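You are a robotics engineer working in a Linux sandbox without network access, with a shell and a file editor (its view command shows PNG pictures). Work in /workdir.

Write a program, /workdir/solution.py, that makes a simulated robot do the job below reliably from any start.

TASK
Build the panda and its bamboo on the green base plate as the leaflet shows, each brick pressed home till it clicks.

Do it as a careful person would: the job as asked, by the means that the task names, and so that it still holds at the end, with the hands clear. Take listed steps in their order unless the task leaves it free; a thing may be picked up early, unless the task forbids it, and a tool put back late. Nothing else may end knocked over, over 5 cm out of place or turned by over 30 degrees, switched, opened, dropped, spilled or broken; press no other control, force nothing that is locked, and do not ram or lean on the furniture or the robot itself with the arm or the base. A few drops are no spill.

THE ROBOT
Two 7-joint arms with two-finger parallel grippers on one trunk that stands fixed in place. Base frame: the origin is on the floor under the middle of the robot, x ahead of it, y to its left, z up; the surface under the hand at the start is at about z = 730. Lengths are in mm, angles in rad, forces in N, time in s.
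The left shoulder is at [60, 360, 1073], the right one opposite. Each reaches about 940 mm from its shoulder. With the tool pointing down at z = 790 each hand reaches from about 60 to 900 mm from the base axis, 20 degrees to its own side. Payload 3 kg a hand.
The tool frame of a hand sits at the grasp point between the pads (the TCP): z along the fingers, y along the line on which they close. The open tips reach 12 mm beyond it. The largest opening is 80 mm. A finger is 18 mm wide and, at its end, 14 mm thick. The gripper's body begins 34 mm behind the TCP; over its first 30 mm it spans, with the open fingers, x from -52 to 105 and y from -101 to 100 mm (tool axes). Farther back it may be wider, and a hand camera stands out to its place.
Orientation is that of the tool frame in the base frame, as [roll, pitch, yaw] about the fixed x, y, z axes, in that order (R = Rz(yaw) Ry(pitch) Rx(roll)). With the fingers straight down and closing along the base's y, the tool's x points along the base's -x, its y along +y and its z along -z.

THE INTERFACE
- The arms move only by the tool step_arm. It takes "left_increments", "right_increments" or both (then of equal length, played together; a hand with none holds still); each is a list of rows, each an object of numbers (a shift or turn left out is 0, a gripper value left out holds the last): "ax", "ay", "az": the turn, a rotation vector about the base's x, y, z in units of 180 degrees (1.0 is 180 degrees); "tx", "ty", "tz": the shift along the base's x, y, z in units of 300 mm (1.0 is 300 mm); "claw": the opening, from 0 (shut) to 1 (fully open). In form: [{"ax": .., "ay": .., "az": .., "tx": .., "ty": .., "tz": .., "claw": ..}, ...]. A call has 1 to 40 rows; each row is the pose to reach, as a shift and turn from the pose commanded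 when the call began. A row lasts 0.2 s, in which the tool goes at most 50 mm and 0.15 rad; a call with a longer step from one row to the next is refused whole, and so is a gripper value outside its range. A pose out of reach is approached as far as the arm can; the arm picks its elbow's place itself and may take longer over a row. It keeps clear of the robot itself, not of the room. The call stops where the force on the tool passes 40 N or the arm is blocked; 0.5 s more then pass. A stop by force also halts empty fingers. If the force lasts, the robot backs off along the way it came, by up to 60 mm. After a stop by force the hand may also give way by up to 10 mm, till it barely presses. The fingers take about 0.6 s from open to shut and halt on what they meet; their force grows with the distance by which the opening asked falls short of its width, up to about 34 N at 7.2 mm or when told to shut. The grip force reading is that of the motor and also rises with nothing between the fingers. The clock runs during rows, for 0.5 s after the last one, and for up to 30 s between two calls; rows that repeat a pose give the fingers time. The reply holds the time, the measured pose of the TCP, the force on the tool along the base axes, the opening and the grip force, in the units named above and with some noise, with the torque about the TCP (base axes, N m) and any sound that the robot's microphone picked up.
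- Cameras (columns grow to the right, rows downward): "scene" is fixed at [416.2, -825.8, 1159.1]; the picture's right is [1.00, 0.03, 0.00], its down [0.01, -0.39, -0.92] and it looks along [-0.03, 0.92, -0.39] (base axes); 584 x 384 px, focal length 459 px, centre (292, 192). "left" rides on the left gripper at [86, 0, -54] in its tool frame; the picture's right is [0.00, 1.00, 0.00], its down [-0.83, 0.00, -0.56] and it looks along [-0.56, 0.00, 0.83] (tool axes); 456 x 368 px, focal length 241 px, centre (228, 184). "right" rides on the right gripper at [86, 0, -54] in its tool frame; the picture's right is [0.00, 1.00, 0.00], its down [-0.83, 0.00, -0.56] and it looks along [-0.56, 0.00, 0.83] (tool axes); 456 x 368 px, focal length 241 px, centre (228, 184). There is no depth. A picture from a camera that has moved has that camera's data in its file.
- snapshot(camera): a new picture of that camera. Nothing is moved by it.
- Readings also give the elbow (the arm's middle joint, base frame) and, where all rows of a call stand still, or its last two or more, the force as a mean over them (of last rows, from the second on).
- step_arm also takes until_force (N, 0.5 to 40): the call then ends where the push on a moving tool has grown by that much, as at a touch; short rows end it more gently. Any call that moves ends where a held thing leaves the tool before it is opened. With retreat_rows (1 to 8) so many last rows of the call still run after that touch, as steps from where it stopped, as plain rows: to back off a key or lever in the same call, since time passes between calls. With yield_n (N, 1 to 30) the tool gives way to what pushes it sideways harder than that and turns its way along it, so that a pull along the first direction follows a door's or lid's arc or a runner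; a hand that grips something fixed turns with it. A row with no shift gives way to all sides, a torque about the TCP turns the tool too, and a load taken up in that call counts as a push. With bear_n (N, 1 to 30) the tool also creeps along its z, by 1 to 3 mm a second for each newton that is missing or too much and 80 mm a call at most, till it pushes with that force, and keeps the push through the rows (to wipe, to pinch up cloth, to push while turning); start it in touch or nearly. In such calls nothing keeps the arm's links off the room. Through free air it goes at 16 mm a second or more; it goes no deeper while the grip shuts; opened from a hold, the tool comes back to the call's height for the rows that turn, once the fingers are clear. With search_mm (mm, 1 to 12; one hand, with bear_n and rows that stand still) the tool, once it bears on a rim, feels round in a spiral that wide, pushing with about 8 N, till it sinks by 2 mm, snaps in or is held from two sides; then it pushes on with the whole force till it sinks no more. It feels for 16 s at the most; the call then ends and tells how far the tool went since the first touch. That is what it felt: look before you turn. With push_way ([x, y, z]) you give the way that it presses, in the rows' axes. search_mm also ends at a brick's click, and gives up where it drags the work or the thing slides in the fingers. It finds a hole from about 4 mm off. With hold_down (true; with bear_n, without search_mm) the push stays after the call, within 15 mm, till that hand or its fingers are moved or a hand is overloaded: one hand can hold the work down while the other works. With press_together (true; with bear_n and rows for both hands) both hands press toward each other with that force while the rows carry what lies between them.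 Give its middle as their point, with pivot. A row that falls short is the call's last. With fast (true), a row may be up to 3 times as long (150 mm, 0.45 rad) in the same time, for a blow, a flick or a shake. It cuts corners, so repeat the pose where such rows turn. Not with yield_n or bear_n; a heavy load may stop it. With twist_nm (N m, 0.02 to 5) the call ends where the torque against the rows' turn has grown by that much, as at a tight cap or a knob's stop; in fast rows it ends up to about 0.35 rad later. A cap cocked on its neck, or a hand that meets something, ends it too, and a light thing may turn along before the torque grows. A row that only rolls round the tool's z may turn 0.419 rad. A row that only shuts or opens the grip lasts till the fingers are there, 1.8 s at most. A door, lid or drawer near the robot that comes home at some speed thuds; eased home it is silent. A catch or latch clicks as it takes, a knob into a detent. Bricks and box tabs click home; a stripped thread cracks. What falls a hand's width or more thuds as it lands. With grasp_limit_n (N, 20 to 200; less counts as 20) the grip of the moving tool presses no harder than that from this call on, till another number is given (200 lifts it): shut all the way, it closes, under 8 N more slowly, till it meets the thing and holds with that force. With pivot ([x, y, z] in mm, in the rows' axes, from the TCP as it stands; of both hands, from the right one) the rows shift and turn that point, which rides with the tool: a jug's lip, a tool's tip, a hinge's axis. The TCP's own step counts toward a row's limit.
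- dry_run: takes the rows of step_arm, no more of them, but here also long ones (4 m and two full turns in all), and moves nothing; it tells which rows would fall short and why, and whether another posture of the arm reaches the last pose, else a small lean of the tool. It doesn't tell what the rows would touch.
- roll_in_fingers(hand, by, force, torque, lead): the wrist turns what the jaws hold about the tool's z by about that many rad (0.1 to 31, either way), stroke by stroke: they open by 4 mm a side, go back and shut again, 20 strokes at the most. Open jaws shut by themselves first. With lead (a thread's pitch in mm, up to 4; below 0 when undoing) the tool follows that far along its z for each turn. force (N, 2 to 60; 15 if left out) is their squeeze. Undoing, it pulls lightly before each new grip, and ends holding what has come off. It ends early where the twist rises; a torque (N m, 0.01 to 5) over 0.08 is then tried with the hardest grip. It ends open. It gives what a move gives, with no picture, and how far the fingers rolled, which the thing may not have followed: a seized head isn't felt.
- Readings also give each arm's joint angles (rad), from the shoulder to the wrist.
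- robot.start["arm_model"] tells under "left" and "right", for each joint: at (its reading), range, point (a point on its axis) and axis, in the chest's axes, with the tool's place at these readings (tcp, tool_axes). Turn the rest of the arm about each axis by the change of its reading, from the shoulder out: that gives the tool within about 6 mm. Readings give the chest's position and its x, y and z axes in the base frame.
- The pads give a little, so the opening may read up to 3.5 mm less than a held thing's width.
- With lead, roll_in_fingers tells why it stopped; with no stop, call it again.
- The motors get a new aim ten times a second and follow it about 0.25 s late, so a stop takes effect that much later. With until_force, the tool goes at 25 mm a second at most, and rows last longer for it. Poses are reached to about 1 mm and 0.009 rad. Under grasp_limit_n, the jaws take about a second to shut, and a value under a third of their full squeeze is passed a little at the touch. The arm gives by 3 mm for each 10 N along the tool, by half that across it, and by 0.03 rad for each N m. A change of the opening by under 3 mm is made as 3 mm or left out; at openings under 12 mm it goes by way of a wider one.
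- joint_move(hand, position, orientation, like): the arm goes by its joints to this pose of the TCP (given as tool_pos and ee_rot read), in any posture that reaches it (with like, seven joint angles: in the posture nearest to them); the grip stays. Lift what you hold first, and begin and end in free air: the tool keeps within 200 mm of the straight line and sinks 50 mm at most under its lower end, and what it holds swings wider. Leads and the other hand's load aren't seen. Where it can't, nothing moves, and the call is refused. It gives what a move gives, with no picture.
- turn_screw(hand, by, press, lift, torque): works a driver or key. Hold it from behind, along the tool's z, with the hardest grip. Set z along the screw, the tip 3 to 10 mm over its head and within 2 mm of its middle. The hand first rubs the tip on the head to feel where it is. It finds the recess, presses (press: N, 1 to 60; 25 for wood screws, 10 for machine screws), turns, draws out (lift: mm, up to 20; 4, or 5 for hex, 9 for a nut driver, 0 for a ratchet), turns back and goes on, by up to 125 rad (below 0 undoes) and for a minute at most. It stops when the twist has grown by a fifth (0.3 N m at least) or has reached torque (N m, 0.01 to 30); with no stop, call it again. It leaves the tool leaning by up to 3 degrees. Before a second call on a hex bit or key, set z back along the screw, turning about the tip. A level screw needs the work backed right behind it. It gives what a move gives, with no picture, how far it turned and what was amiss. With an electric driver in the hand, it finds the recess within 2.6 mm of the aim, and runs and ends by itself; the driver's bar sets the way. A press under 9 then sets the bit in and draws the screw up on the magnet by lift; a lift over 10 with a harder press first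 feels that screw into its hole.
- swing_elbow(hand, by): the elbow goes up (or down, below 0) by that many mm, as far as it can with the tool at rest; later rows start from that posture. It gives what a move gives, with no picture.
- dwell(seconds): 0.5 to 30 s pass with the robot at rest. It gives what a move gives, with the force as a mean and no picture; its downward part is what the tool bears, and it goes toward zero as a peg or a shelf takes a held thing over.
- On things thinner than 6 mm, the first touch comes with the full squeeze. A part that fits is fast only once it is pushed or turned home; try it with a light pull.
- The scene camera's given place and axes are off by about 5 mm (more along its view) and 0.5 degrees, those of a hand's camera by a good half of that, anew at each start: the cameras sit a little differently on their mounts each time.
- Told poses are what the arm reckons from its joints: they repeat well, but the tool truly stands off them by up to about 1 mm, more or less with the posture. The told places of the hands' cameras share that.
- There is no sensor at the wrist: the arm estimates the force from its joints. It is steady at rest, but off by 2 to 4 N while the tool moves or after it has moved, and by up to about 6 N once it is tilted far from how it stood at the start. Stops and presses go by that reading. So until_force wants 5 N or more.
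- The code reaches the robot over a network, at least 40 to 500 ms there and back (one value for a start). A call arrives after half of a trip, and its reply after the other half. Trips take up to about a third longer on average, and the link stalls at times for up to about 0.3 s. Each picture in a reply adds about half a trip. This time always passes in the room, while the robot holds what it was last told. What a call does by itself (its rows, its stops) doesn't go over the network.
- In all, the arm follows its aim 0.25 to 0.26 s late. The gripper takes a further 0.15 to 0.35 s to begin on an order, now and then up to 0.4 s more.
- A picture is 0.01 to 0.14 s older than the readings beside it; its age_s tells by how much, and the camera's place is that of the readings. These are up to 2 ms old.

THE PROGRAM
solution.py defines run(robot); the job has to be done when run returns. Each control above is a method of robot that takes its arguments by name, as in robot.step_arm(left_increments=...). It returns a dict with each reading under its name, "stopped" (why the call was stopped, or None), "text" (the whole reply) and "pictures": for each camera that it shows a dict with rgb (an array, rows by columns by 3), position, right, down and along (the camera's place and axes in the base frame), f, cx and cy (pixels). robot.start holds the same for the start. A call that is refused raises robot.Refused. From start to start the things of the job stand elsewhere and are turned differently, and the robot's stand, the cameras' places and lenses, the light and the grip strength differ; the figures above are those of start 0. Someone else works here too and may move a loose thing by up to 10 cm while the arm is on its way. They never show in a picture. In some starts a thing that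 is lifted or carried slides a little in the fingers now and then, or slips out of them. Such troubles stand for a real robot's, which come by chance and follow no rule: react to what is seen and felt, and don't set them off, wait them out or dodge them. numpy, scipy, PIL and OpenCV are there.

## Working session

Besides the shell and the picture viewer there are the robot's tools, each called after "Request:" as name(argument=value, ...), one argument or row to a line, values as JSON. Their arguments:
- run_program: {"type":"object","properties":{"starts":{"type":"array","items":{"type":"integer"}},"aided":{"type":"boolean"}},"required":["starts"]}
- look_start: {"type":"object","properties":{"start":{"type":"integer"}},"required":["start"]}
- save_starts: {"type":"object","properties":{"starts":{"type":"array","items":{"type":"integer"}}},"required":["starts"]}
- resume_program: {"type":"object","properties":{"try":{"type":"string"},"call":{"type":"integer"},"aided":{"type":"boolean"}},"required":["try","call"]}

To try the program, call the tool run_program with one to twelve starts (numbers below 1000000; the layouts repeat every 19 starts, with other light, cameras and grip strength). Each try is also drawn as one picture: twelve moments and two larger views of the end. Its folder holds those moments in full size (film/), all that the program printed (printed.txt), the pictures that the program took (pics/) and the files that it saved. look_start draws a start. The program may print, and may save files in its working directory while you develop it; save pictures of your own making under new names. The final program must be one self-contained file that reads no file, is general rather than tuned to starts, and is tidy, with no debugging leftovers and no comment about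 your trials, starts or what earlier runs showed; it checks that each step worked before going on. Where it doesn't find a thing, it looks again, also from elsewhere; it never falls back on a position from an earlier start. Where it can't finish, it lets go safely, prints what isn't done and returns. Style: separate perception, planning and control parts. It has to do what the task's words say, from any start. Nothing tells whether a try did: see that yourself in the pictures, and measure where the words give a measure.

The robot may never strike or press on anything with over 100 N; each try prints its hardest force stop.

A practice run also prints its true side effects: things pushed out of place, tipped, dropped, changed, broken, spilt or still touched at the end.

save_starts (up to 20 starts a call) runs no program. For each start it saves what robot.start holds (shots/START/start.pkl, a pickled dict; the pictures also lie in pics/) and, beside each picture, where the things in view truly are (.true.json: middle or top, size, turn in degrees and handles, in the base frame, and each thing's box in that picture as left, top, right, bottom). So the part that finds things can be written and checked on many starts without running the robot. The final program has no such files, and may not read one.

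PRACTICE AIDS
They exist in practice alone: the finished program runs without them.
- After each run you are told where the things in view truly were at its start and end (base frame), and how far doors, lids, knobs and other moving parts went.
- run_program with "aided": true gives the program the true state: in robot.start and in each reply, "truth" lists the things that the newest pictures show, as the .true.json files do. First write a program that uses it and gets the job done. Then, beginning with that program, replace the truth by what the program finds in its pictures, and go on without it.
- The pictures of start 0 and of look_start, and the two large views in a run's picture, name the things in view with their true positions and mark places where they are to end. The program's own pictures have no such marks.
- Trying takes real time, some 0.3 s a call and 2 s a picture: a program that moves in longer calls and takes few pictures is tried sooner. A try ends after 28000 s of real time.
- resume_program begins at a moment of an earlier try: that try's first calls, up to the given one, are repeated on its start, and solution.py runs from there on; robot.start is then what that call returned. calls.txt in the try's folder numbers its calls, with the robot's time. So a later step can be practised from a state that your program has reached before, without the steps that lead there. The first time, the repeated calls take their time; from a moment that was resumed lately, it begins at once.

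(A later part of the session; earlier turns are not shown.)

Request:
run_program(
  starts=[32,46,24,43,47,49,50,51,52,53,54,57],
)

```text
start 32: the program ran to its end; ended at 790 s after 406 calls; force stops 0; side effects: none; picture: runs/032_start32/film.png
truly, at the start (base frame, mm): green base plate middle [515.0, 146.0, 741.0], turned 70.0 degrees; white two-by-two brick middle [599.0, 518.0, 746.0], turned 123.0 degrees; black two-by-four brick middle [729.0, 262.0, 748.0], turned -27.0 degrees; black two-by-four brick middle [678.0, 26.0, 748.0], turned 134.0 degrees; white two-by-two building plate middle [640.0, 306.0, 741.0], turned 18.0 degrees; white two-by-two building plate middle [614.0, 444.0, 741.0], turned 26.0 degrees; white two-by-four brick middle [744.0, 497.0, 748.0], turned 0.0 degrees; black two-by-six brick middle [704.0, 112.0, 748.0], turned 4.0 degrees; white two-by-six brick middle [523.0, -306.0, 748.0], turned 85.0 degrees; white two-by-two brick middle [439.0, -266.0, 748.0], turned 165.0 degrees; black one-by-two brick middle [521.0, 456.0, 748.0], turned -142.0 degrees; black one-by-two brick middle [595.0, 288.0, 748.0], turned -106.0 degrees; white one-by-two brick middle [380.0, 86.0, 747.0], turned 145.0 degrees; white one-by-two brick middle [478.0, 348.0, 748.0], turned -176.0 degrees; white two-by-six brick middle [690.0, -267.0, 748.0], turned 2.0 degrees; black two-by-two brick middle [655.0, 195.0, 748.0], turned -153.0 degrees
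truly, at the end (base frame, mm): green base plate middle [508.0, 145.0, 741.0], turned 68.0 degrees; white two-by-two brick middle [481.0, 122.0, 831.0], turned 158.0 degrees; black two-by-four brick middle [508.0, 145.0, 754.0], turned -22.0 degrees; black two-by-four brick middle [484.0, 86.0, 754.0], turned 158.0 degrees; white two-by-two building plate middle [499.0, 80.0, 767.0], turned -22.0 degrees; white two-by-two building plate middle [523.0, 139.0, 767.0], turned 68.0 degrees; white two-by-four brick middle [481.0, 122.0, 773.0], turned -112.0 degrees; black two-by-six brick middle [481.0, 122.0, 793.0], turned -112.0 degrees; white two-by-six brick middle [481.0, 122.0, 850.0], turned 68.0 degrees; black one-by-two brick middle [490.0, 144.0, 831.0], turned 158.0 degrees; black one-by-two brick middle [472.0, 100.0, 831.0], turned 158.0 degrees; white one-by-two brick middle [466.0, 85.0, 831.0], turned 158.0 degrees; white one-by-two brick middle [496.0, 159.0, 831.0], turned 158.0 degrees; white two-by-six brick middle [481.0, 122.0, 812.0], turned 68.0 degrees; black two-by-two brick middle [469.0, 92.0, 869.0], turned 158.0 degrees; black two-by-two brick middle [493.0, 151.0, 869.0], turned 158.0 degrees

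start 46: the program ran to its end; ended at 901 s after 508 calls; force stops 0; side effects: none; picture: runs/032_start46/film.png
truly, at the start (base frame, mm): green base plate middle [438.0, -213.0, 741.0], turned -176.0 degrees; white two-by-two brick middle [471.0, 218.0, 748.0], turned 134.0 degrees; black two-by-four brick middle [614.0, 103.0, 748.0], turned -120.0 degrees; black two-by-four brick middle [610.0, -273.0, 748.0], turned -29.0 degrees; white two-by-two building plate middle [583.0, 30.0, 741.0], turned -4.0 degrees; white two-by-two building plate middle [400.0, 318.0, 741.0], turned -154.0 degrees; white two-by-four brick middle [532.0, 377.0, 747.0], turned 144.0 degrees; black two-by-six brick middle [566.0, -179.0, 748.0], turned -76.0 degrees; white two-by-six brick middle [416.0, -435.0, 748.0], turned -1.0 degrees; white two-by-two brick middle [499.0, -459.0, 748.0], turned 81.0 degrees; black one-by-two brick middle [319.0, 203.0, 748.0], turned -126.0 degrees; black one-by-two brick middle [433.0, 109.0, 748.0], turned 172.0 degrees; white one-by-two brick middle [304.0, -248.0, 748.0], turned 11.0 degrees; white two-by-six brick middle [607.0, -437.0, 748.0], turned -55.0 degrees; black two-by-two brick middle [597.0, -17.0, 748.0], turned 97.0 degrees; black two-by-two brick middle [323.0, 291.0, 748.0], turned 178.0 degrees
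truly, at the end (base frame, mm): green base plate middle [439.0, -208.0, 741.0], turned -175.0 degrees; white two-by-two brick middle [406.0, -194.0, 831.0], turned -175.0 degrees; black two-by-four brick middle [439.0, -208.0, 754.0], turned -85.0 degrees; black two-by-four brick middle [376.0, -214.0, 754.0], turned 95.0 degrees; white two-by-two building plate middle [377.0, -230.0, 767.0], turned 5.0 degrees; white two-by-two building plate middle [441.0, -224.0, 767.0], turned -175.0 degrees; white two-by-four brick middle [406.0, -195.0, 773.0], turned -175.0 degrees; black two-by-six brick middle [406.0, -195.0, 793.0], turned 5.0 degrees; white two-by-six brick middle [406.0, -195.0, 812.0], turned 5.0 degrees; white two-by-two brick middle [406.0, -195.0, 754.0], turned 95.0 degrees; black one-by-two brick middle [430.0, -192.0, 831.0], turned -85.0 degrees; black one-by-two brick middle [382.0, -197.0, 831.0], turned -85.0 degrees; white one-by-two brick middle [446.0, -191.0, 831.0], turned 95.0 degrees; white one-by-two brick middle [366.0, -198.0, 831.0], turned 95.0 degrees; white two-by-six brick middle [406.0, -194.0, 850.0], turned 5.0 degrees; black two-by-two brick middle [374.0, -197.0, 869.0], turned -175.0 degrees
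Setback: the brick slipped out of the fingers.
Setback: the brick slipped out of the fingers.

start 24: the program ran to its end; ended at 779 s after 550 calls; force stops 0; side effects: none; picture: runs/032_start24/film.png
truly, at the start (base frame, mm): green base plate middle [432.0, 101.0, 741.0], turned 91.0 degrees; white two-by-two brick middle [370.0, 581.0, 742.0], turned 18.0 degrees; black two-by-four brick middle [570.0, 122.0, 748.0], turned 150.0 degrees; black two-by-four brick middle [520.0, 14.0, 748.0], turned 108.0 degrees; white two-by-two building plate middle [335.0, 276.0, 741.0], turned 148.0 degrees; white two-by-two building plate middle [398.0, 339.0, 741.0], turned 42.0 degrees; white two-by-four brick middle [652.0, 393.0, 746.0], turned -145.0 degrees; black two-by-six brick middle [439.0, -53.0, 748.0], turned 94.0 degrees; white two-by-six brick middle [520.0, -177.0, 748.0], turned 99.0 degrees; white two-by-two brick middle [296.0, -161.0, 748.0], turned 87.0 degrees; black one-by-two brick middle [330.0, 478.0, 748.0], turned -45.0 degrees; black one-by-two brick middle [316.0, 135.0, 748.0], turned 48.0 degrees; white one-by-two brick middle [630.0, -149.0, 748.0], turned 135.0 degrees; white one-by-two brick middle [432.0, 550.0, 742.0], turned 167.0 degrees; white two-by-six brick middle [575.0, -276.0, 748.0], turned 152.0 degrees; black two-by-two brick middle [461.0, -146.0, 748.0], turned 161.0 degrees
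truly, at the end (base frame, mm): green base plate middle [431.0, 107.0, 741.0], turned 91.0 degrees; white two-by-two brick middle [416.0, 75.0, 831.0], turned -89.0 degrees; black two-by-four brick middle [431.0, 107.0, 754.0], turned -179.0 degrees; black two-by-four brick middle [431.0, 43.0, 754.0], turned -179.0 degrees; white two-by-two building plate middle [447.0, 43.0, 767.0], turned -179.0 degrees; white two-by-four brick middle [415.0, 75.0, 773.0], turned 91.0 degrees; black two-by-six brick middle [415.0, 75.0, 793.0], turned 91.0 degrees; white two-by-six brick middle [415.0, 75.0, 812.0], turned 91.0 degrees; white two-by-two brick middle [415.0, 75.0, 754.0], turned 91.0 degrees; black one-by-two brick middle [415.0, 99.0, 831.0], turned 1.0 degrees; white one-by-two brick middle [416.0, 35.0, 831.0], turned -179.0 degrees; white one-by-two brick middle [415.0, 115.0, 831.0], turned 1.0 degrees; white two-by-six brick middle [416.0, 75.0, 850.0], turned -89.0 degrees; black two-by-two brick middle [416.0, 43.0, 870.0], turned -179.0 degrees; black two-by-two brick middle [416.0, 107.0, 870.0], turned -179.0 degrees; green two-by-two brick middle [446.0, 171.0, 754.0], turned 91.0 degrees
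Setback: the brick slipped out of the fingers.

start 43: the program ran to its end; ended at 735 s after 527 calls; force stops 1, the hardest at 40 N; side effects: none; picture: runs/032_start43/film.png
truly, at the start (base frame, mm): green base plate middle [432.0, 101.0, 741.0], turned 91.0 degrees; white two-by-two brick middle [370.0, 581.0, 742.0], turned 18.0 degrees; black two-by-four brick middle [570.0, 122.0, 748.0], turned 150.0 degrees; black two-by-four brick middle [520.0, 14.0, 748.0], turned 108.0 degrees; white two-by-two building plate middle [335.0, 276.0, 741.0], turned 148.0 degrees; white two-by-two building plate middle [398.0, 339.0, 741.0], turned 42.0 degrees; white two-by-four brick middle [652.0, 393.0, 746.0], turned -145.0 degrees; black two-by-six brick middle [439.0, -53.0, 748.0], turned 94.0 degrees; white two-by-six brick middle [520.0, -177.0, 748.0], turned 99.0 degrees; white two-by-two brick middle [296.0, -161.0, 748.0], turned 87.0 degrees; black one-by-two brick middle [330.0, 478.0, 748.0], turned -45.0 degrees; white one-by-two brick middle [630.0, -149.0, 748.0], turned 135.0 degrees; white one-by-two brick middle [432.0, 550.0, 742.0], turned 167.0 degrees; white two-by-six brick middle [575.0, -276.0, 748.0], turned 152.0 degrees; black two-by-two brick middle [461.0, -146.0, 748.0], turned 161.0 degrees; black two-by-two brick middle [361.0, 410.0, 748.0], turned -157.0 degrees
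truly, at the end (base frame, mm): green base plate middle [424.0, 107.0, 741.0], turned 90.0 degrees; white two-by-two brick middle [408.0, 75.0, 831.0], turned -90.0 degrees; black two-by-four brick middle [424.0, 107.0, 754.0], turned -180.0 degrees; white two-by-two building plate middle [441.0, 43.0, 767.0], turned -180.0 degrees; white two-by-two building plate middle [440.0, 107.0, 767.0], turned 0.0 degrees; white two-by-four brick middle [408.0, 75.0, 773.0], turned 90.0 degrees; black two-by-six brick middle [408.0, 75.0, 793.0], turned 90.0 degrees; white two-by-six brick middle [408.0, 75.0, 812.0], turned 90.0 degrees; black one-by-two brick middle [408.0, 99.0, 831.0], turned 0.0 degrees; black one-by-two brick middle [409.0, 51.0, 831.0], turned 0.0 degrees; white one-by-two brick middle [408.0, 115.0, 831.0], turned 0.0 degrees; white two-by-six brick middle [409.0, 75.0, 850.0], turned -90.0 degrees; black two-by-two brick middle [409.0, 43.0, 869.0], turned -180.0 degrees; black two-by-two brick middle [408.0, 107.0, 869.0], turned -180.0 degrees; green two-by-two brick middle [440.0, 171.0, 754.0], turned 90.0 degrees; yellow two-by-two brick middle [440.0, 171.0, 773.0], turned -180.0 degrees

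start 47: the program ran to its end; ended at 662 s after 410 calls; force stops 0; side effects: none; picture: runs/032_start47/film.png
truly, at the start (base frame, mm): green base plate middle [409.0, -72.0, 741.0], turned -105.0 degrees; white two-by-two brick middle [462.0, 490.0, 745.0], turned -105.0 degrees; black two-by-four brick middle [488.0, 196.0, 748.0], turned 129.0 degrees; black two-by-four brick middle [294.0, 2.0, 748.0], turned -179.0 degrees; white two-by-two building plate middle [561.0, 221.0, 741.0], turned 2.0 degrees; white two-by-two building plate middle [391.0, 487.0, 739.0], turned -140.0 degrees; white two-by-four brick middle [531.0, 432.0, 748.0], turned -153.0 degrees; black two-by-six brick middle [589.0, -52.0, 748.0], turned -69.0 degrees; white two-by-six brick middle [319.0, -244.0, 748.0], turned 76.0 degrees; white two-by-two brick middle [382.0, -334.0, 748.0], turned -159.0 degrees; black one-by-two brick middle [247.0, 447.0, 748.0], turned 122.0 degrees; black one-by-two brick middle [539.0, 132.0, 748.0], turned -161.0 degrees; white one-by-two brick middle [520.0, -141.0, 748.0], turned 37.0 degrees; white one-by-two brick middle [268.0, 379.0, 748.0], turned -120.0 degrees; white two-by-six brick middle [530.0, -295.0, 748.0], turned -94.0 degrees; black two-by-two brick middle [546.0, 88.0, 748.0], turned 5.0 degrees
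truly, at the end (base frame, mm): green base plate middle [411.0, -68.0, 741.0], turned -107.0 degrees; white two-by-two brick middle [386.0, -94.0, 831.0], turned 163.0 degrees; black two-by-four brick middle [411.0, -68.0, 754.0], turned 163.0 degrees; black two-by-four brick middle [392.0, -129.0, 754.0], turned 163.0 degrees; white two-by-two building plate middle [407.0, -134.0, 767.0], turned 73.0 degrees; white two-by-two building plate middle [426.0, -73.0, 767.0], turned 163.0 degrees; white two-by-four brick middle [386.0, -94.0, 773.0], turned -107.0 degrees; black two-by-six brick middle [386.0, -94.0, 792.0], turned -107.0 degrees; white two-by-six brick middle [386.0, -94.0, 812.0], turned 73.0 degrees; black one-by-two brick middle [393.0, -71.0, 831.0], turned -17.0 degrees; white one-by-two brick middle [398.0, -55.0, 831.0], turned 163.0 degrees; white two-by-six brick middle [386.0, -94.0, 850.0], turned -107.0 degrees; black two-by-two brick middle [377.0, -124.0, 869.0], turned 73.0 degrees; black two-by-two brick middle [396.0, -63.0, 869.0], turned 163.0 degrees; green two-by-two brick middle [444.0, -11.0, 754.0], turned -107.0 degrees; yellow two-by-two brick middle [444.0, -11.0, 773.0], turned 163.0 degrees

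start 49: the program crashed; ended at 893 s after 502 calls; force stops 0; side effects: none; picture: runs/032_start49/film.png
truly, at the start (base frame, mm): green base plate middle [405.0, 86.0, 741.0], turned 91.0 degrees; white two-by-two brick middle [258.0, 516.0, 748.0], turned 55.0 degrees; black two-by-four brick middle [571.0, 181.0, 748.0], turned -6.0 degrees; black two-by-four brick middle [556.0, -2.0, 748.0], turned -106.0 degrees; white two-by-two building plate middle [492.0, 209.0, 741.0], turned -112.0 degrees; white two-by-two building plate middle [428.0, 376.0, 741.0], turned -65.0 degrees; white two-by-four brick middle [524.0, 500.0, 748.0], turned -30.0 degrees; black two-by-six brick middle [432.0, -62.0, 748.0], turned -116.0 degrees; white two-by-six brick middle [361.0, -209.0, 748.0], turned 178.0 degrees; white two-by-two brick middle [445.0, -279.0, 748.0], turned 20.0 degrees; black one-by-two brick middle [258.0, 422.0, 748.0], turned -73.0 degrees; black one-by-two brick middle [296.0, 86.0, 748.0], turned -14.0 degrees; white one-by-two brick middle [293.0, 201.0, 748.0], turned -137.0 degrees; white one-by-two brick middle [240.0, 383.0, 748.0], turned 180.0 degrees; white two-by-six brick middle [539.0, -243.0, 748.0], turned 157.0 degrees; black two-by-two brick middle [601.0, 75.0, 746.0], turned -56.0 degrees
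truly, at the end (base frame, mm): green base plate middle [402.0, 86.0, 741.0], turned 91.0 degrees; white two-by-two brick middle [388.0, 54.0, 831.0], turned 91.0 degrees; black two-by-four brick middle [402.0, 86.0, 754.0], turned 1.0 degrees; black two-by-four brick middle [404.0, 22.0, 754.0], turned 1.0 degrees; white two-by-four brick middle [387.0, 54.0, 773.0], turned -89.0 degrees; black two-by-six brick middle [387.0, 54.0, 793.0], turned -89.0 degrees; white two-by-six brick middle [387.0, 54.0, 812.0], turned 91.0 degrees; white two-by-two brick middle [387.0, 54.0, 754.0], turned 1.0 degrees; black one-by-two brick middle [258.0, 421.0, 748.0], turned -72.0 degrees; black one-by-two brick middle [388.0, 30.0, 831.0], turned 1.0 degrees; white one-by-two brick middle [293.0, 201.0, 748.0], turned -137.0 degrees; white one-by-two brick middle [240.0, 383.0, 748.0], turned 180.0 degrees; white two-by-six brick middle [539.0, -243.0, 748.0], turned 157.0 degrees; black two-by-two brick middle [601.0, 75.0, 746.0], turned -56.0 degrees; green two-by-two brick middle [600.0, -123.0, 746.0], turned 141.0 degrees; green two-by-two brick middle [366.0, -294.0, 748.0], turned 0.0 degrees
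Setback: the fingers missed the brick.
Setback: a black 1x2 brick isn't to be found.
Setback: a black 1x2 brick isn't to be found.
seat takes too long

start 50: the program ran to its end; ended at 730 s after 437 calls; force stops 0; side effects: none; picture: runs/032_start50/film.png
truly, at the start (base frame, mm): green base plate middle [471.0, -137.0, 741.0], turned -167.0 degrees; white two-by-two brick middle [449.0, 375.0, 747.0], turned 48.0 degrees; black two-by-four brick middle [650.0, -69.0, 748.0], turned -88.0 degrees; black two-by-four brick middle [727.0, -223.0, 748.0], turned -1.0 degrees; white two-by-two building plate middle [709.0, 169.0, 741.0], turned -13.0 degrees; white two-by-two building plate middle [541.0, 377.0, 740.0], turned -100.0 degrees; white two-by-four brick middle [694.0, 270.0, 748.0], turned 132.0 degrees; black two-by-six brick middle [448.0, 4.0, 748.0], turned 97.0 degrees; white two-by-six brick middle [512.0, -301.0, 748.0], turned -63.0 degrees; white two-by-two brick middle [496.0, -437.0, 748.0], turned -88.0 degrees; black one-by-two brick middle [569.0, 194.0, 748.0], turned -11.0 degrees; black one-by-two brick middle [737.0, 115.0, 748.0], turned 125.0 degrees; white one-by-two brick middle [397.0, 106.0, 748.0], turned 173.0 degrees; white one-by-two brick middle [392.0, 262.0, 748.0], turned -57.0 degrees; white two-by-six brick middle [670.0, -459.0, 748.0], turned -119.0 degrees; black two-by-two brick middle [411.0, -249.0, 748.0], turned 36.0 degrees
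truly, at the end (base frame, mm): green base plate middle [468.0, -136.0, 741.0], turned -168.0 degrees; black two-by-four brick middle [406.0, -150.0, 754.0], turned -78.0 degrees; black two-by-four brick middle [468.0, -136.0, 754.0], turned -78.0 degrees; white two-by-two building plate middle [409.0, -166.0, 767.0], turned 12.0 degrees; white two-by-two building plate middle [472.0, -152.0, 767.0], turned -168.0 degrees; white two-by-four brick middle [434.0, -128.0, 773.0], turned 12.0 degrees; black two-by-six brick middle [434.0, -128.0, 793.0], turned 12.0 degrees; white two-by-six brick middle [434.0, -128.0, 812.0], turned 12.0 degrees; white one-by-two brick middle [473.0, -119.0, 831.0], turned -77.0 degrees; white two-by-six brick middle [434.0, -128.0, 850.0], turned -168.0 degrees; black two-by-two brick middle [403.0, -134.0, 869.0], turned 102.0 degrees; black two-by-two brick middle [465.0, -121.0, 869.0], turned 12.0 degrees; green two-by-two brick middle [534.0, -138.0, 793.0], turned 12.0 degrees; yellow two-by-two brick middle [534.0, -138.0, 773.0], turned -78.0 degrees; green two-by-two brick middle [534.0, -138.0, 754.0], turned 12.0 degrees; yellow sock middle [605.0, 494.0, 755.0], its own corners (two of the hem, then the upper outer ends) [[626.0, 523.0, 737.0], [597.0, 446.0, 738.0], [611.0, 447.0, 746.0], [549.0, 469.0, 752.0]], the middle of its top edge [602.0, 521.0, 762.0], 31% lying open

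start 51: the program ran to its end; ended at 740 s after 497 calls; force stops 0; side effects: none; picture: runs/032_start51/film.png
truly, at the start (base frame, mm): green base plate middle [515.0, 146.0, 741.0], turned 70.0 degrees; white two-by-two brick middle [599.0, 518.0, 746.0], turned 123.0 degrees; black two-by-four brick middle [729.0, 262.0, 748.0], turned -27.0 degrees; black two-by-four brick middle [678.0, 26.0, 748.0], turned 134.0 degrees; white two-by-two building plate middle [640.0, 306.0, 741.0], turned 18.0 degrees; white two-by-two building plate middle [614.0, 444.0, 741.0], turned 26.0 degrees; white two-by-four brick middle [744.0, 497.0, 748.0], turned 0.0 degrees; black two-by-six brick middle [704.0, 112.0, 748.0], turned 4.0 degrees; white two-by-six brick middle [523.0, -306.0, 748.0], turned 85.0 degrees; white two-by-two brick middle [439.0, -266.0, 748.0], turned 165.0 degrees; black one-by-two brick middle [521.0, 456.0, 748.0], turned -142.0 degrees; black one-by-two brick middle [595.0, 288.0, 748.0], turned -106.0 degrees; white one-by-two brick middle [380.0, 86.0, 747.0], turned 145.0 degrees; white one-by-two brick middle [478.0, 348.0, 748.0], turned -176.0 degrees; white two-by-six brick middle [690.0, -267.0, 748.0], turned 2.0 degrees; black two-by-two brick middle [655.0, 195.0, 748.0], turned -153.0 degrees
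truly, at the end (base frame, mm): green base plate middle [510.0, 142.0, 741.0], turned 64.0 degrees; white two-by-two brick middle [482.0, 120.0, 831.0], turned -116.0 degrees; black two-by-four brick middle [510.0, 142.0, 754.0], turned -26.0 degrees; white two-by-two building plate middle [497.0, 78.0, 767.0], turned -26.0 degrees; white two-by-two building plate middle [525.0, 135.0, 767.0], turned 64.0 degrees; white two-by-four brick middle [482.0, 120.0, 773.0], turned -116.0 degrees; black two-by-six brick middle [482.0, 120.0, 793.0], turned -116.0 degrees; white two-by-six brick middle [482.0, 120.0, 850.0], turned 64.0 degrees; black one-by-two brick middle [492.0, 142.0, 831.0], turned 154.0 degrees; white one-by-two brick middle [499.0, 156.0, 831.0], turned 154.0 degrees; white two-by-six brick middle [482.0, 120.0, 812.0], turned 64.0 degrees; black two-by-two brick middle [468.0, 92.0, 869.0], turned 154.0 degrees; black two-by-two brick middle [496.0, 149.0, 869.0], turned 154.0 degrees; green two-by-two brick middle [552.0, 193.0, 754.0], turned 154.0 degrees; yellow two-by-two brick middle [553.0, 193.0, 773.0], turned -116.0 degrees; green two-by-two brick middle [552.0, 193.0, 793.0], turned -116.0 degrees

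start 52: the program ran to its end; ended at 793 s after 496 calls; force stops 0; side effects: none; picture: runs/032_start52/film.png
truly, at the start (base frame, mm): green base plate middle [600.0, -48.0, 741.0], turned -80.0 degrees; white two-by-two brick middle [622.0, 428.0, 746.0], turned 111.0 degrees; black two-by-four brick middle [485.0, 157.0, 748.0], turned 123.0 degrees; black two-by-four brick middle [740.0, 133.0, 748.0], turned 33.0 degrees; white two-by-two building plate middle [607.0, 166.0, 741.0], turned -36.0 degrees; white two-by-two building plate middle [629.0, 273.0, 741.0], turned 152.0 degrees; white two-by-four brick middle [763.0, 274.0, 748.0], turned 66.0 degrees; black two-by-six brick middle [747.0, -88.0, 748.0], turned 125.0 degrees; white two-by-six brick middle [484.0, -363.0, 748.0], turned 101.0 degrees; white two-by-two brick middle [592.0, -401.0, 748.0], turned 109.0 degrees; black one-by-two brick middle [483.0, 269.0, 748.0], turned -173.0 degrees; black one-by-two brick middle [449.0, -121.0, 748.0], turned -30.0 degrees; white one-by-two brick middle [562.0, 110.0, 748.0], turned 2.0 degrees; white one-by-two brick middle [473.0, 472.0, 742.0], turned 98.0 degrees; white two-by-six brick middle [720.0, -355.0, 748.0], turned 114.0 degrees; black two-by-two brick middle [753.0, 28.0, 748.0], turned 167.0 degrees
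truly, at the end (base frame, mm): green base plate middle [598.0, 21.0, 741.0], turned -79.0 degrees; white two-by-two brick middle [588.0, -13.0, 831.0], turned 11.0 degrees; black two-by-four brick middle [598.0, 21.0, 754.0], turned -169.0 degrees; black two-by-four brick middle [610.0, -41.0, 754.0], turned 11.0 degrees; white two-by-two building plate middle [625.0, -39.0, 767.0], turned 11.0 degrees; white two-by-two building plate middle [614.0, 24.0, 767.0], turned -169.0 degrees; white two-by-four brick middle [588.0, -13.0, 773.0], turned 101.0 degrees; black two-by-six brick middle [588.0, -13.0, 793.0], turned 101.0 degrees; white two-by-six brick middle [588.0, -13.0, 850.0], turned 101.0 degrees; black one-by-two brick middle [584.0, 11.0, 831.0], turned -169.0 degrees; black one-by-two brick middle [593.0, -36.0, 831.0], turned 11.0 degrees; white one-by-two brick middle [595.0, -52.0, 831.0], turned 11.0 degrees; white one-by-two brick middle [581.0, 26.0, 831.0], turned 11.0 degrees; white two-by-six brick middle [588.0, -13.0, 812.0], turned 101.0 degrees; black two-by-two brick middle [594.0, -44.0, 869.0], turned -169.0 degrees; black two-by-two brick middle [582.0, 19.0, 869.0], turned -79.0 degrees

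start 53: the program crashed; ended at 1076 s after 645 calls; force stops 3, the hardest at 45 N; side effects: none; picture: runs/032_start53/film.png
truly, at the start (base frame, mm): green base plate middle [417.0, 97.0, 741.0], turned -116.0 degrees; white two-by-two brick middle [354.0, 363.0, 748.0], turned -106.0 degrees; black two-by-four brick middle [503.0, -99.0, 748.0], turned 101.0 degrees; black two-by-four brick middle [617.0, -167.0, 748.0], turned -27.0 degrees; white two-by-two building plate middle [690.0, 44.0, 741.0], turned 10.0 degrees; white two-by-two building plate middle [481.0, 406.0, 741.0], turned -88.0 degrees; white two-by-four brick middle [683.0, 293.0, 748.0], turned -130.0 degrees; black two-by-six brick middle [397.0, -95.0, 748.0], turned -161.0 degrees; white two-by-six brick middle [371.0, -273.0, 748.0], turned 101.0 degrees; white two-by-two brick middle [555.0, -270.0, 748.0], turned 127.0 degrees; black one-by-two brick middle [444.0, 347.0, 748.0], turned 103.0 degrees; black one-by-two brick middle [642.0, 228.0, 748.0], turned -174.0 degrees; white one-by-two brick middle [679.0, -151.0, 748.0], turned -78.0 degrees; white one-by-two brick middle [355.0, 435.0, 742.0], turned 148.0 degrees; white two-by-six brick middle [631.0, -359.0, 748.0], turned 78.0 degrees; black two-by-two brick middle [563.0, 76.0, 748.0], turned 105.0 degrees
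truly, at the end (base frame, mm): green base plate middle [417.0, 93.0, 741.0], turned -116.0 degrees; black two-by-four brick middle [389.0, 36.0, 754.0], turned -26.0 degrees; black two-by-four brick middle [417.0, 93.0, 754.0], turned -26.0 degrees; white two-by-two building plate middle [403.0, 29.0, 767.0], turned -26.0 degrees; white two-by-two building plate middle [431.0, 86.0, 767.0], turned 154.0 degrees; white two-by-four brick middle [389.0, 71.0, 774.0], turned -116.0 degrees; black two-by-six brick middle [391.0, 71.0, 794.0], turned -116.0 degrees; white two-by-six brick middle [392.0, 70.0, 813.0], turned 64.0 degrees; white one-by-two brick middle [376.0, 33.0, 832.0], turned 154.0 degrees; white two-by-six brick middle [395.0, 69.0, 851.0], turned 64.0 degrees; black two-by-two brick middle [495.0, 14.0, 748.0], turned 6.0 degrees; black two-by-two brick middle [382.0, 39.0, 870.0], turned 64.0 degrees; green two-by-two brick middle [672.0, -99.0, 748.0], turned -10.0 degrees; green two-by-two brick middle [407.0, -389.0, 748.0], turned -71.0 degrees; blue work mat middle [513.0, -20.0, 733.0], turned -91.0 degrees; panda leaflet middle [843.0, -29.0, 863.0], turned -89.0 degrees
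seat takes too long

start 54: the program ran to its end; ended at 837 s after 537 calls; force stops 0; side effects: none; picture: runs/032_start54/film.png
truly, at the start (base frame, mm): green base plate middle [505.0, 87.0, 741.0], turned 91.0 degrees; white two-by-two brick middle [572.0, 517.0, 748.0], turned -6.0 degrees; black two-by-four brick middle [514.0, 232.0, 748.0], turned 79.0 degrees; black two-by-four brick middle [375.0, 74.0, 748.0], turned 152.0 degrees; white two-by-two building plate middle [679.0, 133.0, 741.0], turned -179.0 degrees; white two-by-two building plate middle [476.0, 408.0, 741.0], turned -6.0 degrees; white two-by-four brick middle [675.0, 503.0, 748.0], turned -93.0 degrees; black two-by-six brick middle [607.0, 121.0, 748.0], turned 72.0 degrees; white two-by-six brick middle [385.0, -255.0, 748.0], turned -167.0 degrees; white two-by-two brick middle [556.0, -223.0, 748.0], turned 163.0 degrees; black one-by-two brick middle [407.0, 504.0, 748.0], turned 25.0 degrees; black one-by-two brick middle [663.0, 257.0, 748.0], turned -166.0 degrees; white one-by-two brick middle [324.0, 10.0, 746.0], turned 42.0 degrees; white one-by-two brick middle [524.0, 381.0, 748.0], turned 34.0 degrees; white two-by-six brick middle [644.0, -227.0, 748.0], turned 122.0 degrees; black two-by-two brick middle [587.0, -102.0, 748.0], turned -163.0 degrees
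truly, at the end (base frame, mm): green base plate middle [504.0, 80.0, 741.0], turned 93.0 degrees; white two-by-two brick middle [489.0, 47.0, 831.0], turned -87.0 degrees; black two-by-four brick middle [504.0, 80.0, 754.0], turned 3.0 degrees; white two-by-four brick middle [489.0, 47.0, 773.0], turned -87.0 degrees; black two-by-six brick middle [489.0, 47.0, 793.0], turned 93.0 degrees; white two-by-six brick middle [489.0, 47.0, 850.0], turned -87.0 degrees; black one-by-two brick middle [488.0, 71.0, 831.0], turned 3.0 degrees; black one-by-two brick middle [491.0, 23.0, 831.0], turned -177.0 degrees; white one-by-two brick middle [487.0, 87.0, 831.0], turned 3.0 degrees; white two-by-six brick middle [489.0, 47.0, 812.0], turned 93.0 degrees; black two-by-two brick middle [491.0, 15.0, 870.0], turned -87.0 degrees; black two-by-two brick middle [488.0, 79.0, 869.0], turned -87.0 degrees; green two-by-two brick middle [517.0, 144.0, 754.0], turned 93.0 degrees; yellow two-by-two brick middle [517.0, 144.0, 773.0], turned -87.0 degrees; green two-by-two brick middle [517.0, 144.0, 792.0], turned -87.0 degrees; yellow sock middle [555.0, 644.0, 755.0], its own corners (two of the hem, then the upper outer ends) [[576.0, 673.0, 737.0], [547.0, 596.0, 738.0], [561.0, 597.0, 746.0], [499.0, 619.0, 752.0]], the middle of its top edge [552.0, 671.0, 762.0], 31% lying open
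Setback: the brick slipped out of the fingers.

start 57: the program ran to its end; ended at 680 s after 445 calls; force stops 0; side effects: none; picture: runs/032_start57/film.png
truly, at the start (base frame, mm): green base plate middle [515.0, 54.0, 741.0], turned 80.0 degrees; white two-by-two brick middle [341.0, 533.0, 742.0], turned 34.0 degrees; black two-by-four brick middle [335.0, 52.0, 748.0], turned -112.0 degrees; black two-by-four brick middle [626.0, -9.0, 748.0], turned 160.0 degrees; white two-by-two building plate middle [651.0, 280.0, 739.0], turned 8.0 degrees; white two-by-two building plate middle [522.0, 477.0, 740.0], turned -57.0 degrees; white two-by-four brick middle [611.0, 463.0, 748.0], turned -60.0 degrees; black two-by-six brick middle [428.0, -160.0, 748.0], turned -89.0 degrees; white two-by-six brick middle [356.0, -230.0, 748.0], turned -91.0 degrees; white two-by-two brick middle [391.0, -334.0, 748.0], turned 122.0 degrees; black one-by-two brick middle [492.0, 410.0, 748.0], turned 35.0 degrees; black one-by-two brick middle [412.0, 199.0, 748.0], turned 119.0 degrees; white one-by-two brick middle [378.0, -141.0, 748.0], turned 130.0 degrees; white one-by-two brick middle [300.0, 387.0, 748.0], turned 78.0 degrees; white two-by-six brick middle [613.0, -287.0, 748.0], turned 73.0 degrees; black two-by-two brick middle [288.0, -137.0, 748.0], turned 76.0 degrees
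truly, at the end (base frame, mm): green base plate middle [511.0, 58.0, 741.0], turned 80.0 degrees; white two-by-two brick middle [490.0, 29.0, 831.0], turned -10.0 degrees; black two-by-four brick middle [511.0, 58.0, 754.0], turned 170.0 degrees; black two-by-four brick middle [500.0, -5.0, 754.0], turned 170.0 degrees; white two-by-four brick middle [490.0, 29.0, 773.0], turned -100.0 degrees; black two-by-six brick middle [490.0, 29.0, 792.0], turned -100.0 degrees; white two-by-six brick middle [490.0, 29.0, 812.0], turned -100.0 degrees; white two-by-two brick middle [490.0, 29.0, 754.0], turned 170.0 degrees; black one-by-two brick middle [494.0, 53.0, 831.0], turned -10.0 degrees; black one-by-two brick middle [486.0, 5.0, 831.0], turned 170.0 degrees; white one-by-two brick middle [483.0, -11.0, 831.0], turned 170.0 degrees; white one-by-two brick middle [497.0, 68.0, 831.0], turned -10.0 degrees; white two-by-six brick middle [490.0, 29.0, 850.0], turned 80.0 degrees; black two-by-two brick middle [485.0, -3.0, 869.0], turned 80.0 degrees; black two-by-two brick middle [495.0, 61.0, 869.0], turned -10.0 degrees; green two-by-two brick middle [537.0, 118.0, 754.0], turned 81.0 degrees
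Setback: the fingers missed the brick.
Setback: the fingers missed the brick.
```

```bash
cd /workdir && ./net 032 && ./st 032 && cat lg && grep -n "== seat" runs/032_start49/log.txt | tail -3; grep -n "== seat" runs/032_start53/log.txt | tail -8
```

```text
032_start24 . . . . . . . . . . . . . . . . . . . . pops 1
032_start32 . . . . . . . . . . . . . . . . . . . . pops 1
032_start43 . . . . . . . . . . . . . . . . . . . . pops 0
032_start46 . . . . . . . . . . . . . . . . -1 -1 -1 -1 pops 7
032_start47 . . . . . . . . . . . . . . . . . . . . pops 1
032_start49 . . . . . . . . . . . pops 0
032_start50 . . . . . . . . . . . . . . . . . . . . pops 2
032_start51 . . . . . . . . . . . . . . . . . . . . pops 0
032_start52 . . . . . . . . . . . . . . . . . . . . pops 0
032_start53 . . . . . . . . . . -2 -2 -2 -2 -2 -2 pops 7
032_start54 . . . . . . . . . . . . . . -1 -1 -1 -1 -1 -1 pops 1
032_start57 . . . . . . . . . . . . . . . . . . . . pops 0
032_start24
 0 W2x2 R p(-0.8 -1 4) HANGF p(-1.1 -1.1 3.9) HANGF p(0.7 -0.7 4.3) HANGF p(-0 1 4) HANGT p(-0.9 1.7 2.5) CLICK k[0]0.1 79s
 3 W2x4 L-reloc !brick slipped out of the EXT L CLICK p(0.4 -0.3 0.2) 69s
 9 B1x2 L CLICK, POP p(1 0.1 0.4) CLICK k[9]0.0 26s
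13 W2x6 R slid(-0.6 -0.6 -0) p(0.1 0.2 3.6) r3.1 r2.2 r1.8 r1.5 slid(0.3 -0.2 43.1) CLICK k[13]0.1 37s
14 B2x2 R p(-0.2 0.6 4.1) HANGF p(-1.5 0.3 4.3) HANGF CLICK p(0.1 -0.3 0.4) 37s
17 O2x2 L slid(-0.4 -1.5 0) p(-0.6 -0.8 4.8) HANGF p(-0.9 0.1 4.5) HANGF p(0.9 -1.3 4.8) HANGF p(-1 1 4.4) HANGF p(0.1 -1.5 4.2) HANGF p(-2.1 -0 4.4) HANGF p(2.1 1 4.5) HANGF down L CLICK p(0.3 -0 -0.1) 104s
19 E2x2
032_start32
 0 W2x2 SHUTIN R-reloc down R CLICK p(-0.3 -0.6 0.2) 67s
10 B1x2 L CLICK p(-0.7 -1.1 0.7) POP CLICK k[10]-0.3 35s
17 O2x2 L p(-0 -0.1 4.8) HANGF p(-0.8 -0.3 6) HANGF CLICK p(1 -0.8 0.5) 47s
19 E2x2
032_start43
 8 W2x2 L slid(-0.1 2.9 0.1) p(-0.9 -0.1 4) HANGF p(-1.7 0.1 3.1) HANGF p(0.7 -0.5 4.2) HANGF CLICK p(-0.2 1 2.7) 45s
11 W1x2 L p(-0.7 0.5 4.2) HANGF p(-1.4 0.3 3.6) HANGF CLICK p(0.8 0.1 -0.2) 36s
13 W2x6 R p(0 0.3 3.8) r3.4 r3.3 r3.1 r2.7 slid(0.4 -1.3 21.8) HANGF p(-0.8 -0.1 2.6) r2.4 r1.8 r1.4 r0.7 CLICK k[13]0.2 50s
15 B2x2 L p(-0.5 0.8 4.2) HANGF p(-1.2 0.3 4.3) HANGF p(0.7 0.3 4.9) CLICK k[15]0.2 54s
16 G2x2 L p(0.3 0.7 4.3) HANGF p(-0.9 0.4 3.8) HANGF p(1.5 0.7 4.3) HANGF p(0.3 0.9 4.9) HANGF p(0.8 -1.1 4.5) HANGF CLICK p(-0.8 -0.5 -0) 69s
18 G2x2 L p(-1.1 1.2 3.7) HANGF p(-1.7 0.1 4.2) HANGF CLICK p(0.7 -0.2 0.5) 39s
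19 E2x2
032_start46
 3 W2x4 L-reloc !brick slipped out of the EXT L CLICK p(0.3 -0.4 1.3) k[3]0.2 85s
 6 B2x6 L !brick slipped out of the EXT R p(-0.6 -0.4 4.6) r0.8 CLICK k[6]0.0 86s
 7 W2x6 R slid(-0.6 -0.3 0.2) p(0.2 -0.1 3.2) r2.9 r1.8 r1.3 CLICK r0.4 POP CLICK 28s
15 B2x2 R slid(-0.2 2.6 0) p(-1.5 0.6 4.1) HANGF p(-1.9 -0.4 4) POP HANGF p(0 -1.5 4.2) POP, CLICK HANGF POP p(-1.2 -0.2 4.3) CLICK CLICK, POP k[15]0.1 POP, POP k[15]-0.2 k[15]-0.2 CLICK, CLICK, CLICK k[14]0.0 k[13]-0.2 101s
19 E2x2
032_start47
 6 B2x6 L CLICK p(0.8 0.2 0.7) POP CLICK k[6]0.0 29s
 7 W2x6 L p(0.3 0.2 2.9) r2.7 r1.8 r1.6 r1 slid(0.3 -0.4 36.4) CLICK k[7]0.1 31s
19 E2x2
032_start49
 1 B2x4 R p(-0 -0.6 -2) slid(0.2 -2.8 0.1) CLICK k[1]0.0 35s
 7 W2x6 L p(-0.2 -1.3 3.1) r2 r1.4 r1 slid(0.6 -2 26.3) HANGT p(0.3 -0.3 3.1) CLICK k[7]0.3 45s
 9 B1x2 L L-reloc down L CLICK p(-0 -0.4 0.1) 56s
10 B1x2 L-reloc !fingers missed the brick EXF EXF EXF EXF !ack 1x2 brick isn't to b EXF EXF EXF EXF EXF EXF EXF EXF !ack 1x2 brick isn't to b EXF EXF EXT
032_start50
 2 B2x4 R R-reloc down R CLICK p(0.6 -0.1 -0.1) 44s
10 B1x2 L CLICK p(-0.9 0 0.4) POP CLICK k[10]-0.1 29s
18 G2x2 R p(0.8 -0.6 4.3) HANGF p(-0.7 0.8 4.4) HANGT POP p(-0.3 0.9 2.9) CLICK CLICK k[18]-0.3 50s
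19 E2x2
032_start51
 0 W2x2 SHUTIN R-reloc down R CLICK p(0.4 0.3 -0.4) 57s
14 B2x2 L p(-1.5 -0.2 4.8) HANGF p(-1.9 0.1 4.9) HANGF p(0.8 0.1 4.6) CLICK k[14]0.4 48s
16 G2x2 L p(-0.5 -0.5 3.6) HANGF p(-1.9 -0.3 4.1) HANGF p(0.8 -0.9 4.4) HANGF p(-0.5 1 4.6) HANGF CLICK p(-0.2 -0.3 0.2) 52s
18 G2x2 L NONE EXT L CLICK p(0.1 -0.4 0.7) 56s
19 E2x2
032_start52
 4 W2x2p L slid(-0 -2.7 -0) p(-0.1 -0.3 3.6) HANGF down L CLICK p(0.3 -0.3 -0.4) 46s
 8 W2x2 L-reloc down L p(-0.1 0.8 4.3) HANGF p(-2.1 0.5 4.2) HANGF CLICK p(0.3 -0.9 0.3) 65s
13 W2x6 R p(0.5 0.4 2.4) r2.2 r1.8 r1.4 r0.8 slid(-0.1 -1.3 -12.3) HANGT p(1.2 -1.9 2) CLICK k[13]0.1 42s
16 G2x2 L p(-0 -0.3 4) HANGF p(-1.6 -0.5 4.7) HANGF CLICK p(0.9 -0.1 1) 41s
19 E2x2
032_start53
 9 B1x2 L CLICK p(0.3 -0.1 0.4) POP POP CLICK k[9]0.7 k[9]0.3 POP, POP, CLICK k[8]0.3 k[7]-0.2 69s
15 B2x2 L p(-0.7 -1.1 4.8) HANGF POP p(-1.9 -0.2 4.3) POP HANGF p(-0.5 -0.7 5) POP HANGF p(-0.3 0.5 5.5) HANGF p(-0.4 -1.8 5.4) HANGF p(-2.3 -1.1 5.4) HANGF p(1 -1.7 5.4) HANGF down L p(-0.4 -1.5 5) HANGF p(-1.9 -1.8 5.2) HANGF p(0.1 -1.1 5.6) HANGF p(-0.7 -1.3 5.7) HANGF p(-1.6 -2 6) HANGF p(-2.4 -0.9 6.3) HANGF p(1 -1.5 6.5) HANGF down L p(-0.5 -1.7 5.6) HANGF p(-1.7 -1.3 5.8) HANGF p(0.2 -0.3 5.7) HANGF p(-0.7 -0.6 5.6) HANGF p(-0.6 -3.1 6) HANGF p(-1.8 -1.2 6.4) HANGF p(2.2 -2 6.5) HANGF down L p(-0.9 -1.7 5) HANGF p(-1 -1 4.8) HANGF p(0.2 -0.9 5.7) HANGF p(-0.4 -0.6 5.7) HANGF p(0.1 -2.4 5.4) HANGF p(-2.5 -0.6 6.6) HANGF p(0.6 -1.6 5.9) HANGF down L
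032_start54
 0 W2x2 SHUTIN R-reloc down R CLICK p(0.7 -0.2 -0.1) 55s
10 B1x2 L !brick slipped out of the EXT L NONE EXT L CLICK p(-0.6 0.1 0) 89s
13 W2x6 R p(-0.1 -0.1 2.4) r2.5 r1.9 r1.4 r0.7 POP, CLICK k k k[13]0.0 k k k[13]0.1 74s
14 B2x2 R p(-0.5 -0.3 3.4) HANGF p(-0.1 -0.3 3.9) HANGF p(0.9 0.3 4.2) HANGF p(0.5 1 4.1) HANGF p(0.6 -0.8 4.2) HANGF p(-2.1 0.1 4.5) HANGF p(1.4 -0.2 4.3) HANGF down R CLICK p(-0.5 0.1 -0.1) 102s
19 E2x2
032_start57
 5 W2x2p L-reloc !fingers missed the brick EXT L-reloc !fingers missed the brick EXT L-reloc down L slid(-0.2 -2 0) p(0.9 -0.3 0.9) CLICK k[5]-0.2 111s
 6 B2x6 L L-reloc down L slid(-0 3.3 0.1) CLICK p(-0.3 -0.5 -1.6) 31s
 7 W2x6 L p(0.3 -0.2 2.6) r2.4 r1.9 r1.5 r0.7 slid(0.3 -1.6 19) HANGT p(-0.3 -1.1 2.3) CLICK k[7]0.1 33s
13 W2x6 R-reloc down R p(-0.2 0.4 2.4) r2.2 r1.6 r1.1 slid(0.3 -1.3 20.2) HANGT p(-0 -0.3 -1.5) CLICK k[13]0.2 51s
14 B2x2 R p(0.8 -0.2 4) HANGF slid(0.1 1.9 0) CLICK p(-0.5 -0.3 0.1) 27s
19 E2x2
#!/bin/bash
# lg RUN_startN [from-seat] [to-seat] [width]: compact log
awk -v s="${2:--1}" -v e="${3:-99}" '/== seat/{if($4>=s)on=1; if($4>e)exit} s<0||on' /workdir/runs/$1/log.txt | grep -v "fingers\|HEARD click" | sed 's/  */ /g; s/\[ /[/g; s/\. / /g; s/\.\]/]/g; s/ brick//; s/ F \[[^]]*\] w [0-9.]*//; /feel/s/ left \[[^]]*\]//' | cut -c1-${4:-170}
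150: 373.6 == seat 8 white 2x2 brick cpu 45 17:13:45 call 200
164: 402.1 == seat 9 black 1x2 brick cpu 46 17:14:32 call 215
187: 458.1 == seat 10 black 1x2 brick cpu 48 17:15:54 call 244
139: 370.9 == seat 8 white 2x2 brick cpu 45 17:13:31 call 188
153: 401.8 == seat 9 black 1x2 brick cpu 46 17:14:18 call 204
189: 471.2 == seat 10 black 1x2 brick cpu 49 17:16:18 call 236
201: 495.7 == seat 11 white 1x2 brick cpu 50 17:16:53 call 249
213: 521.0 == seat 12 white 1x2 brick cpu 51 17:17:33 call 262
232: 564.4 == seat 13 white 2x6 brick cpu 53 17:18:39 call 285
253: 609.5 == seat 14 black 2x2 brick cpu 54 17:20:01 call 308
283: 654.4 == seat 15 black 2x2 brick cpu 57 17:21:12 call 340
```

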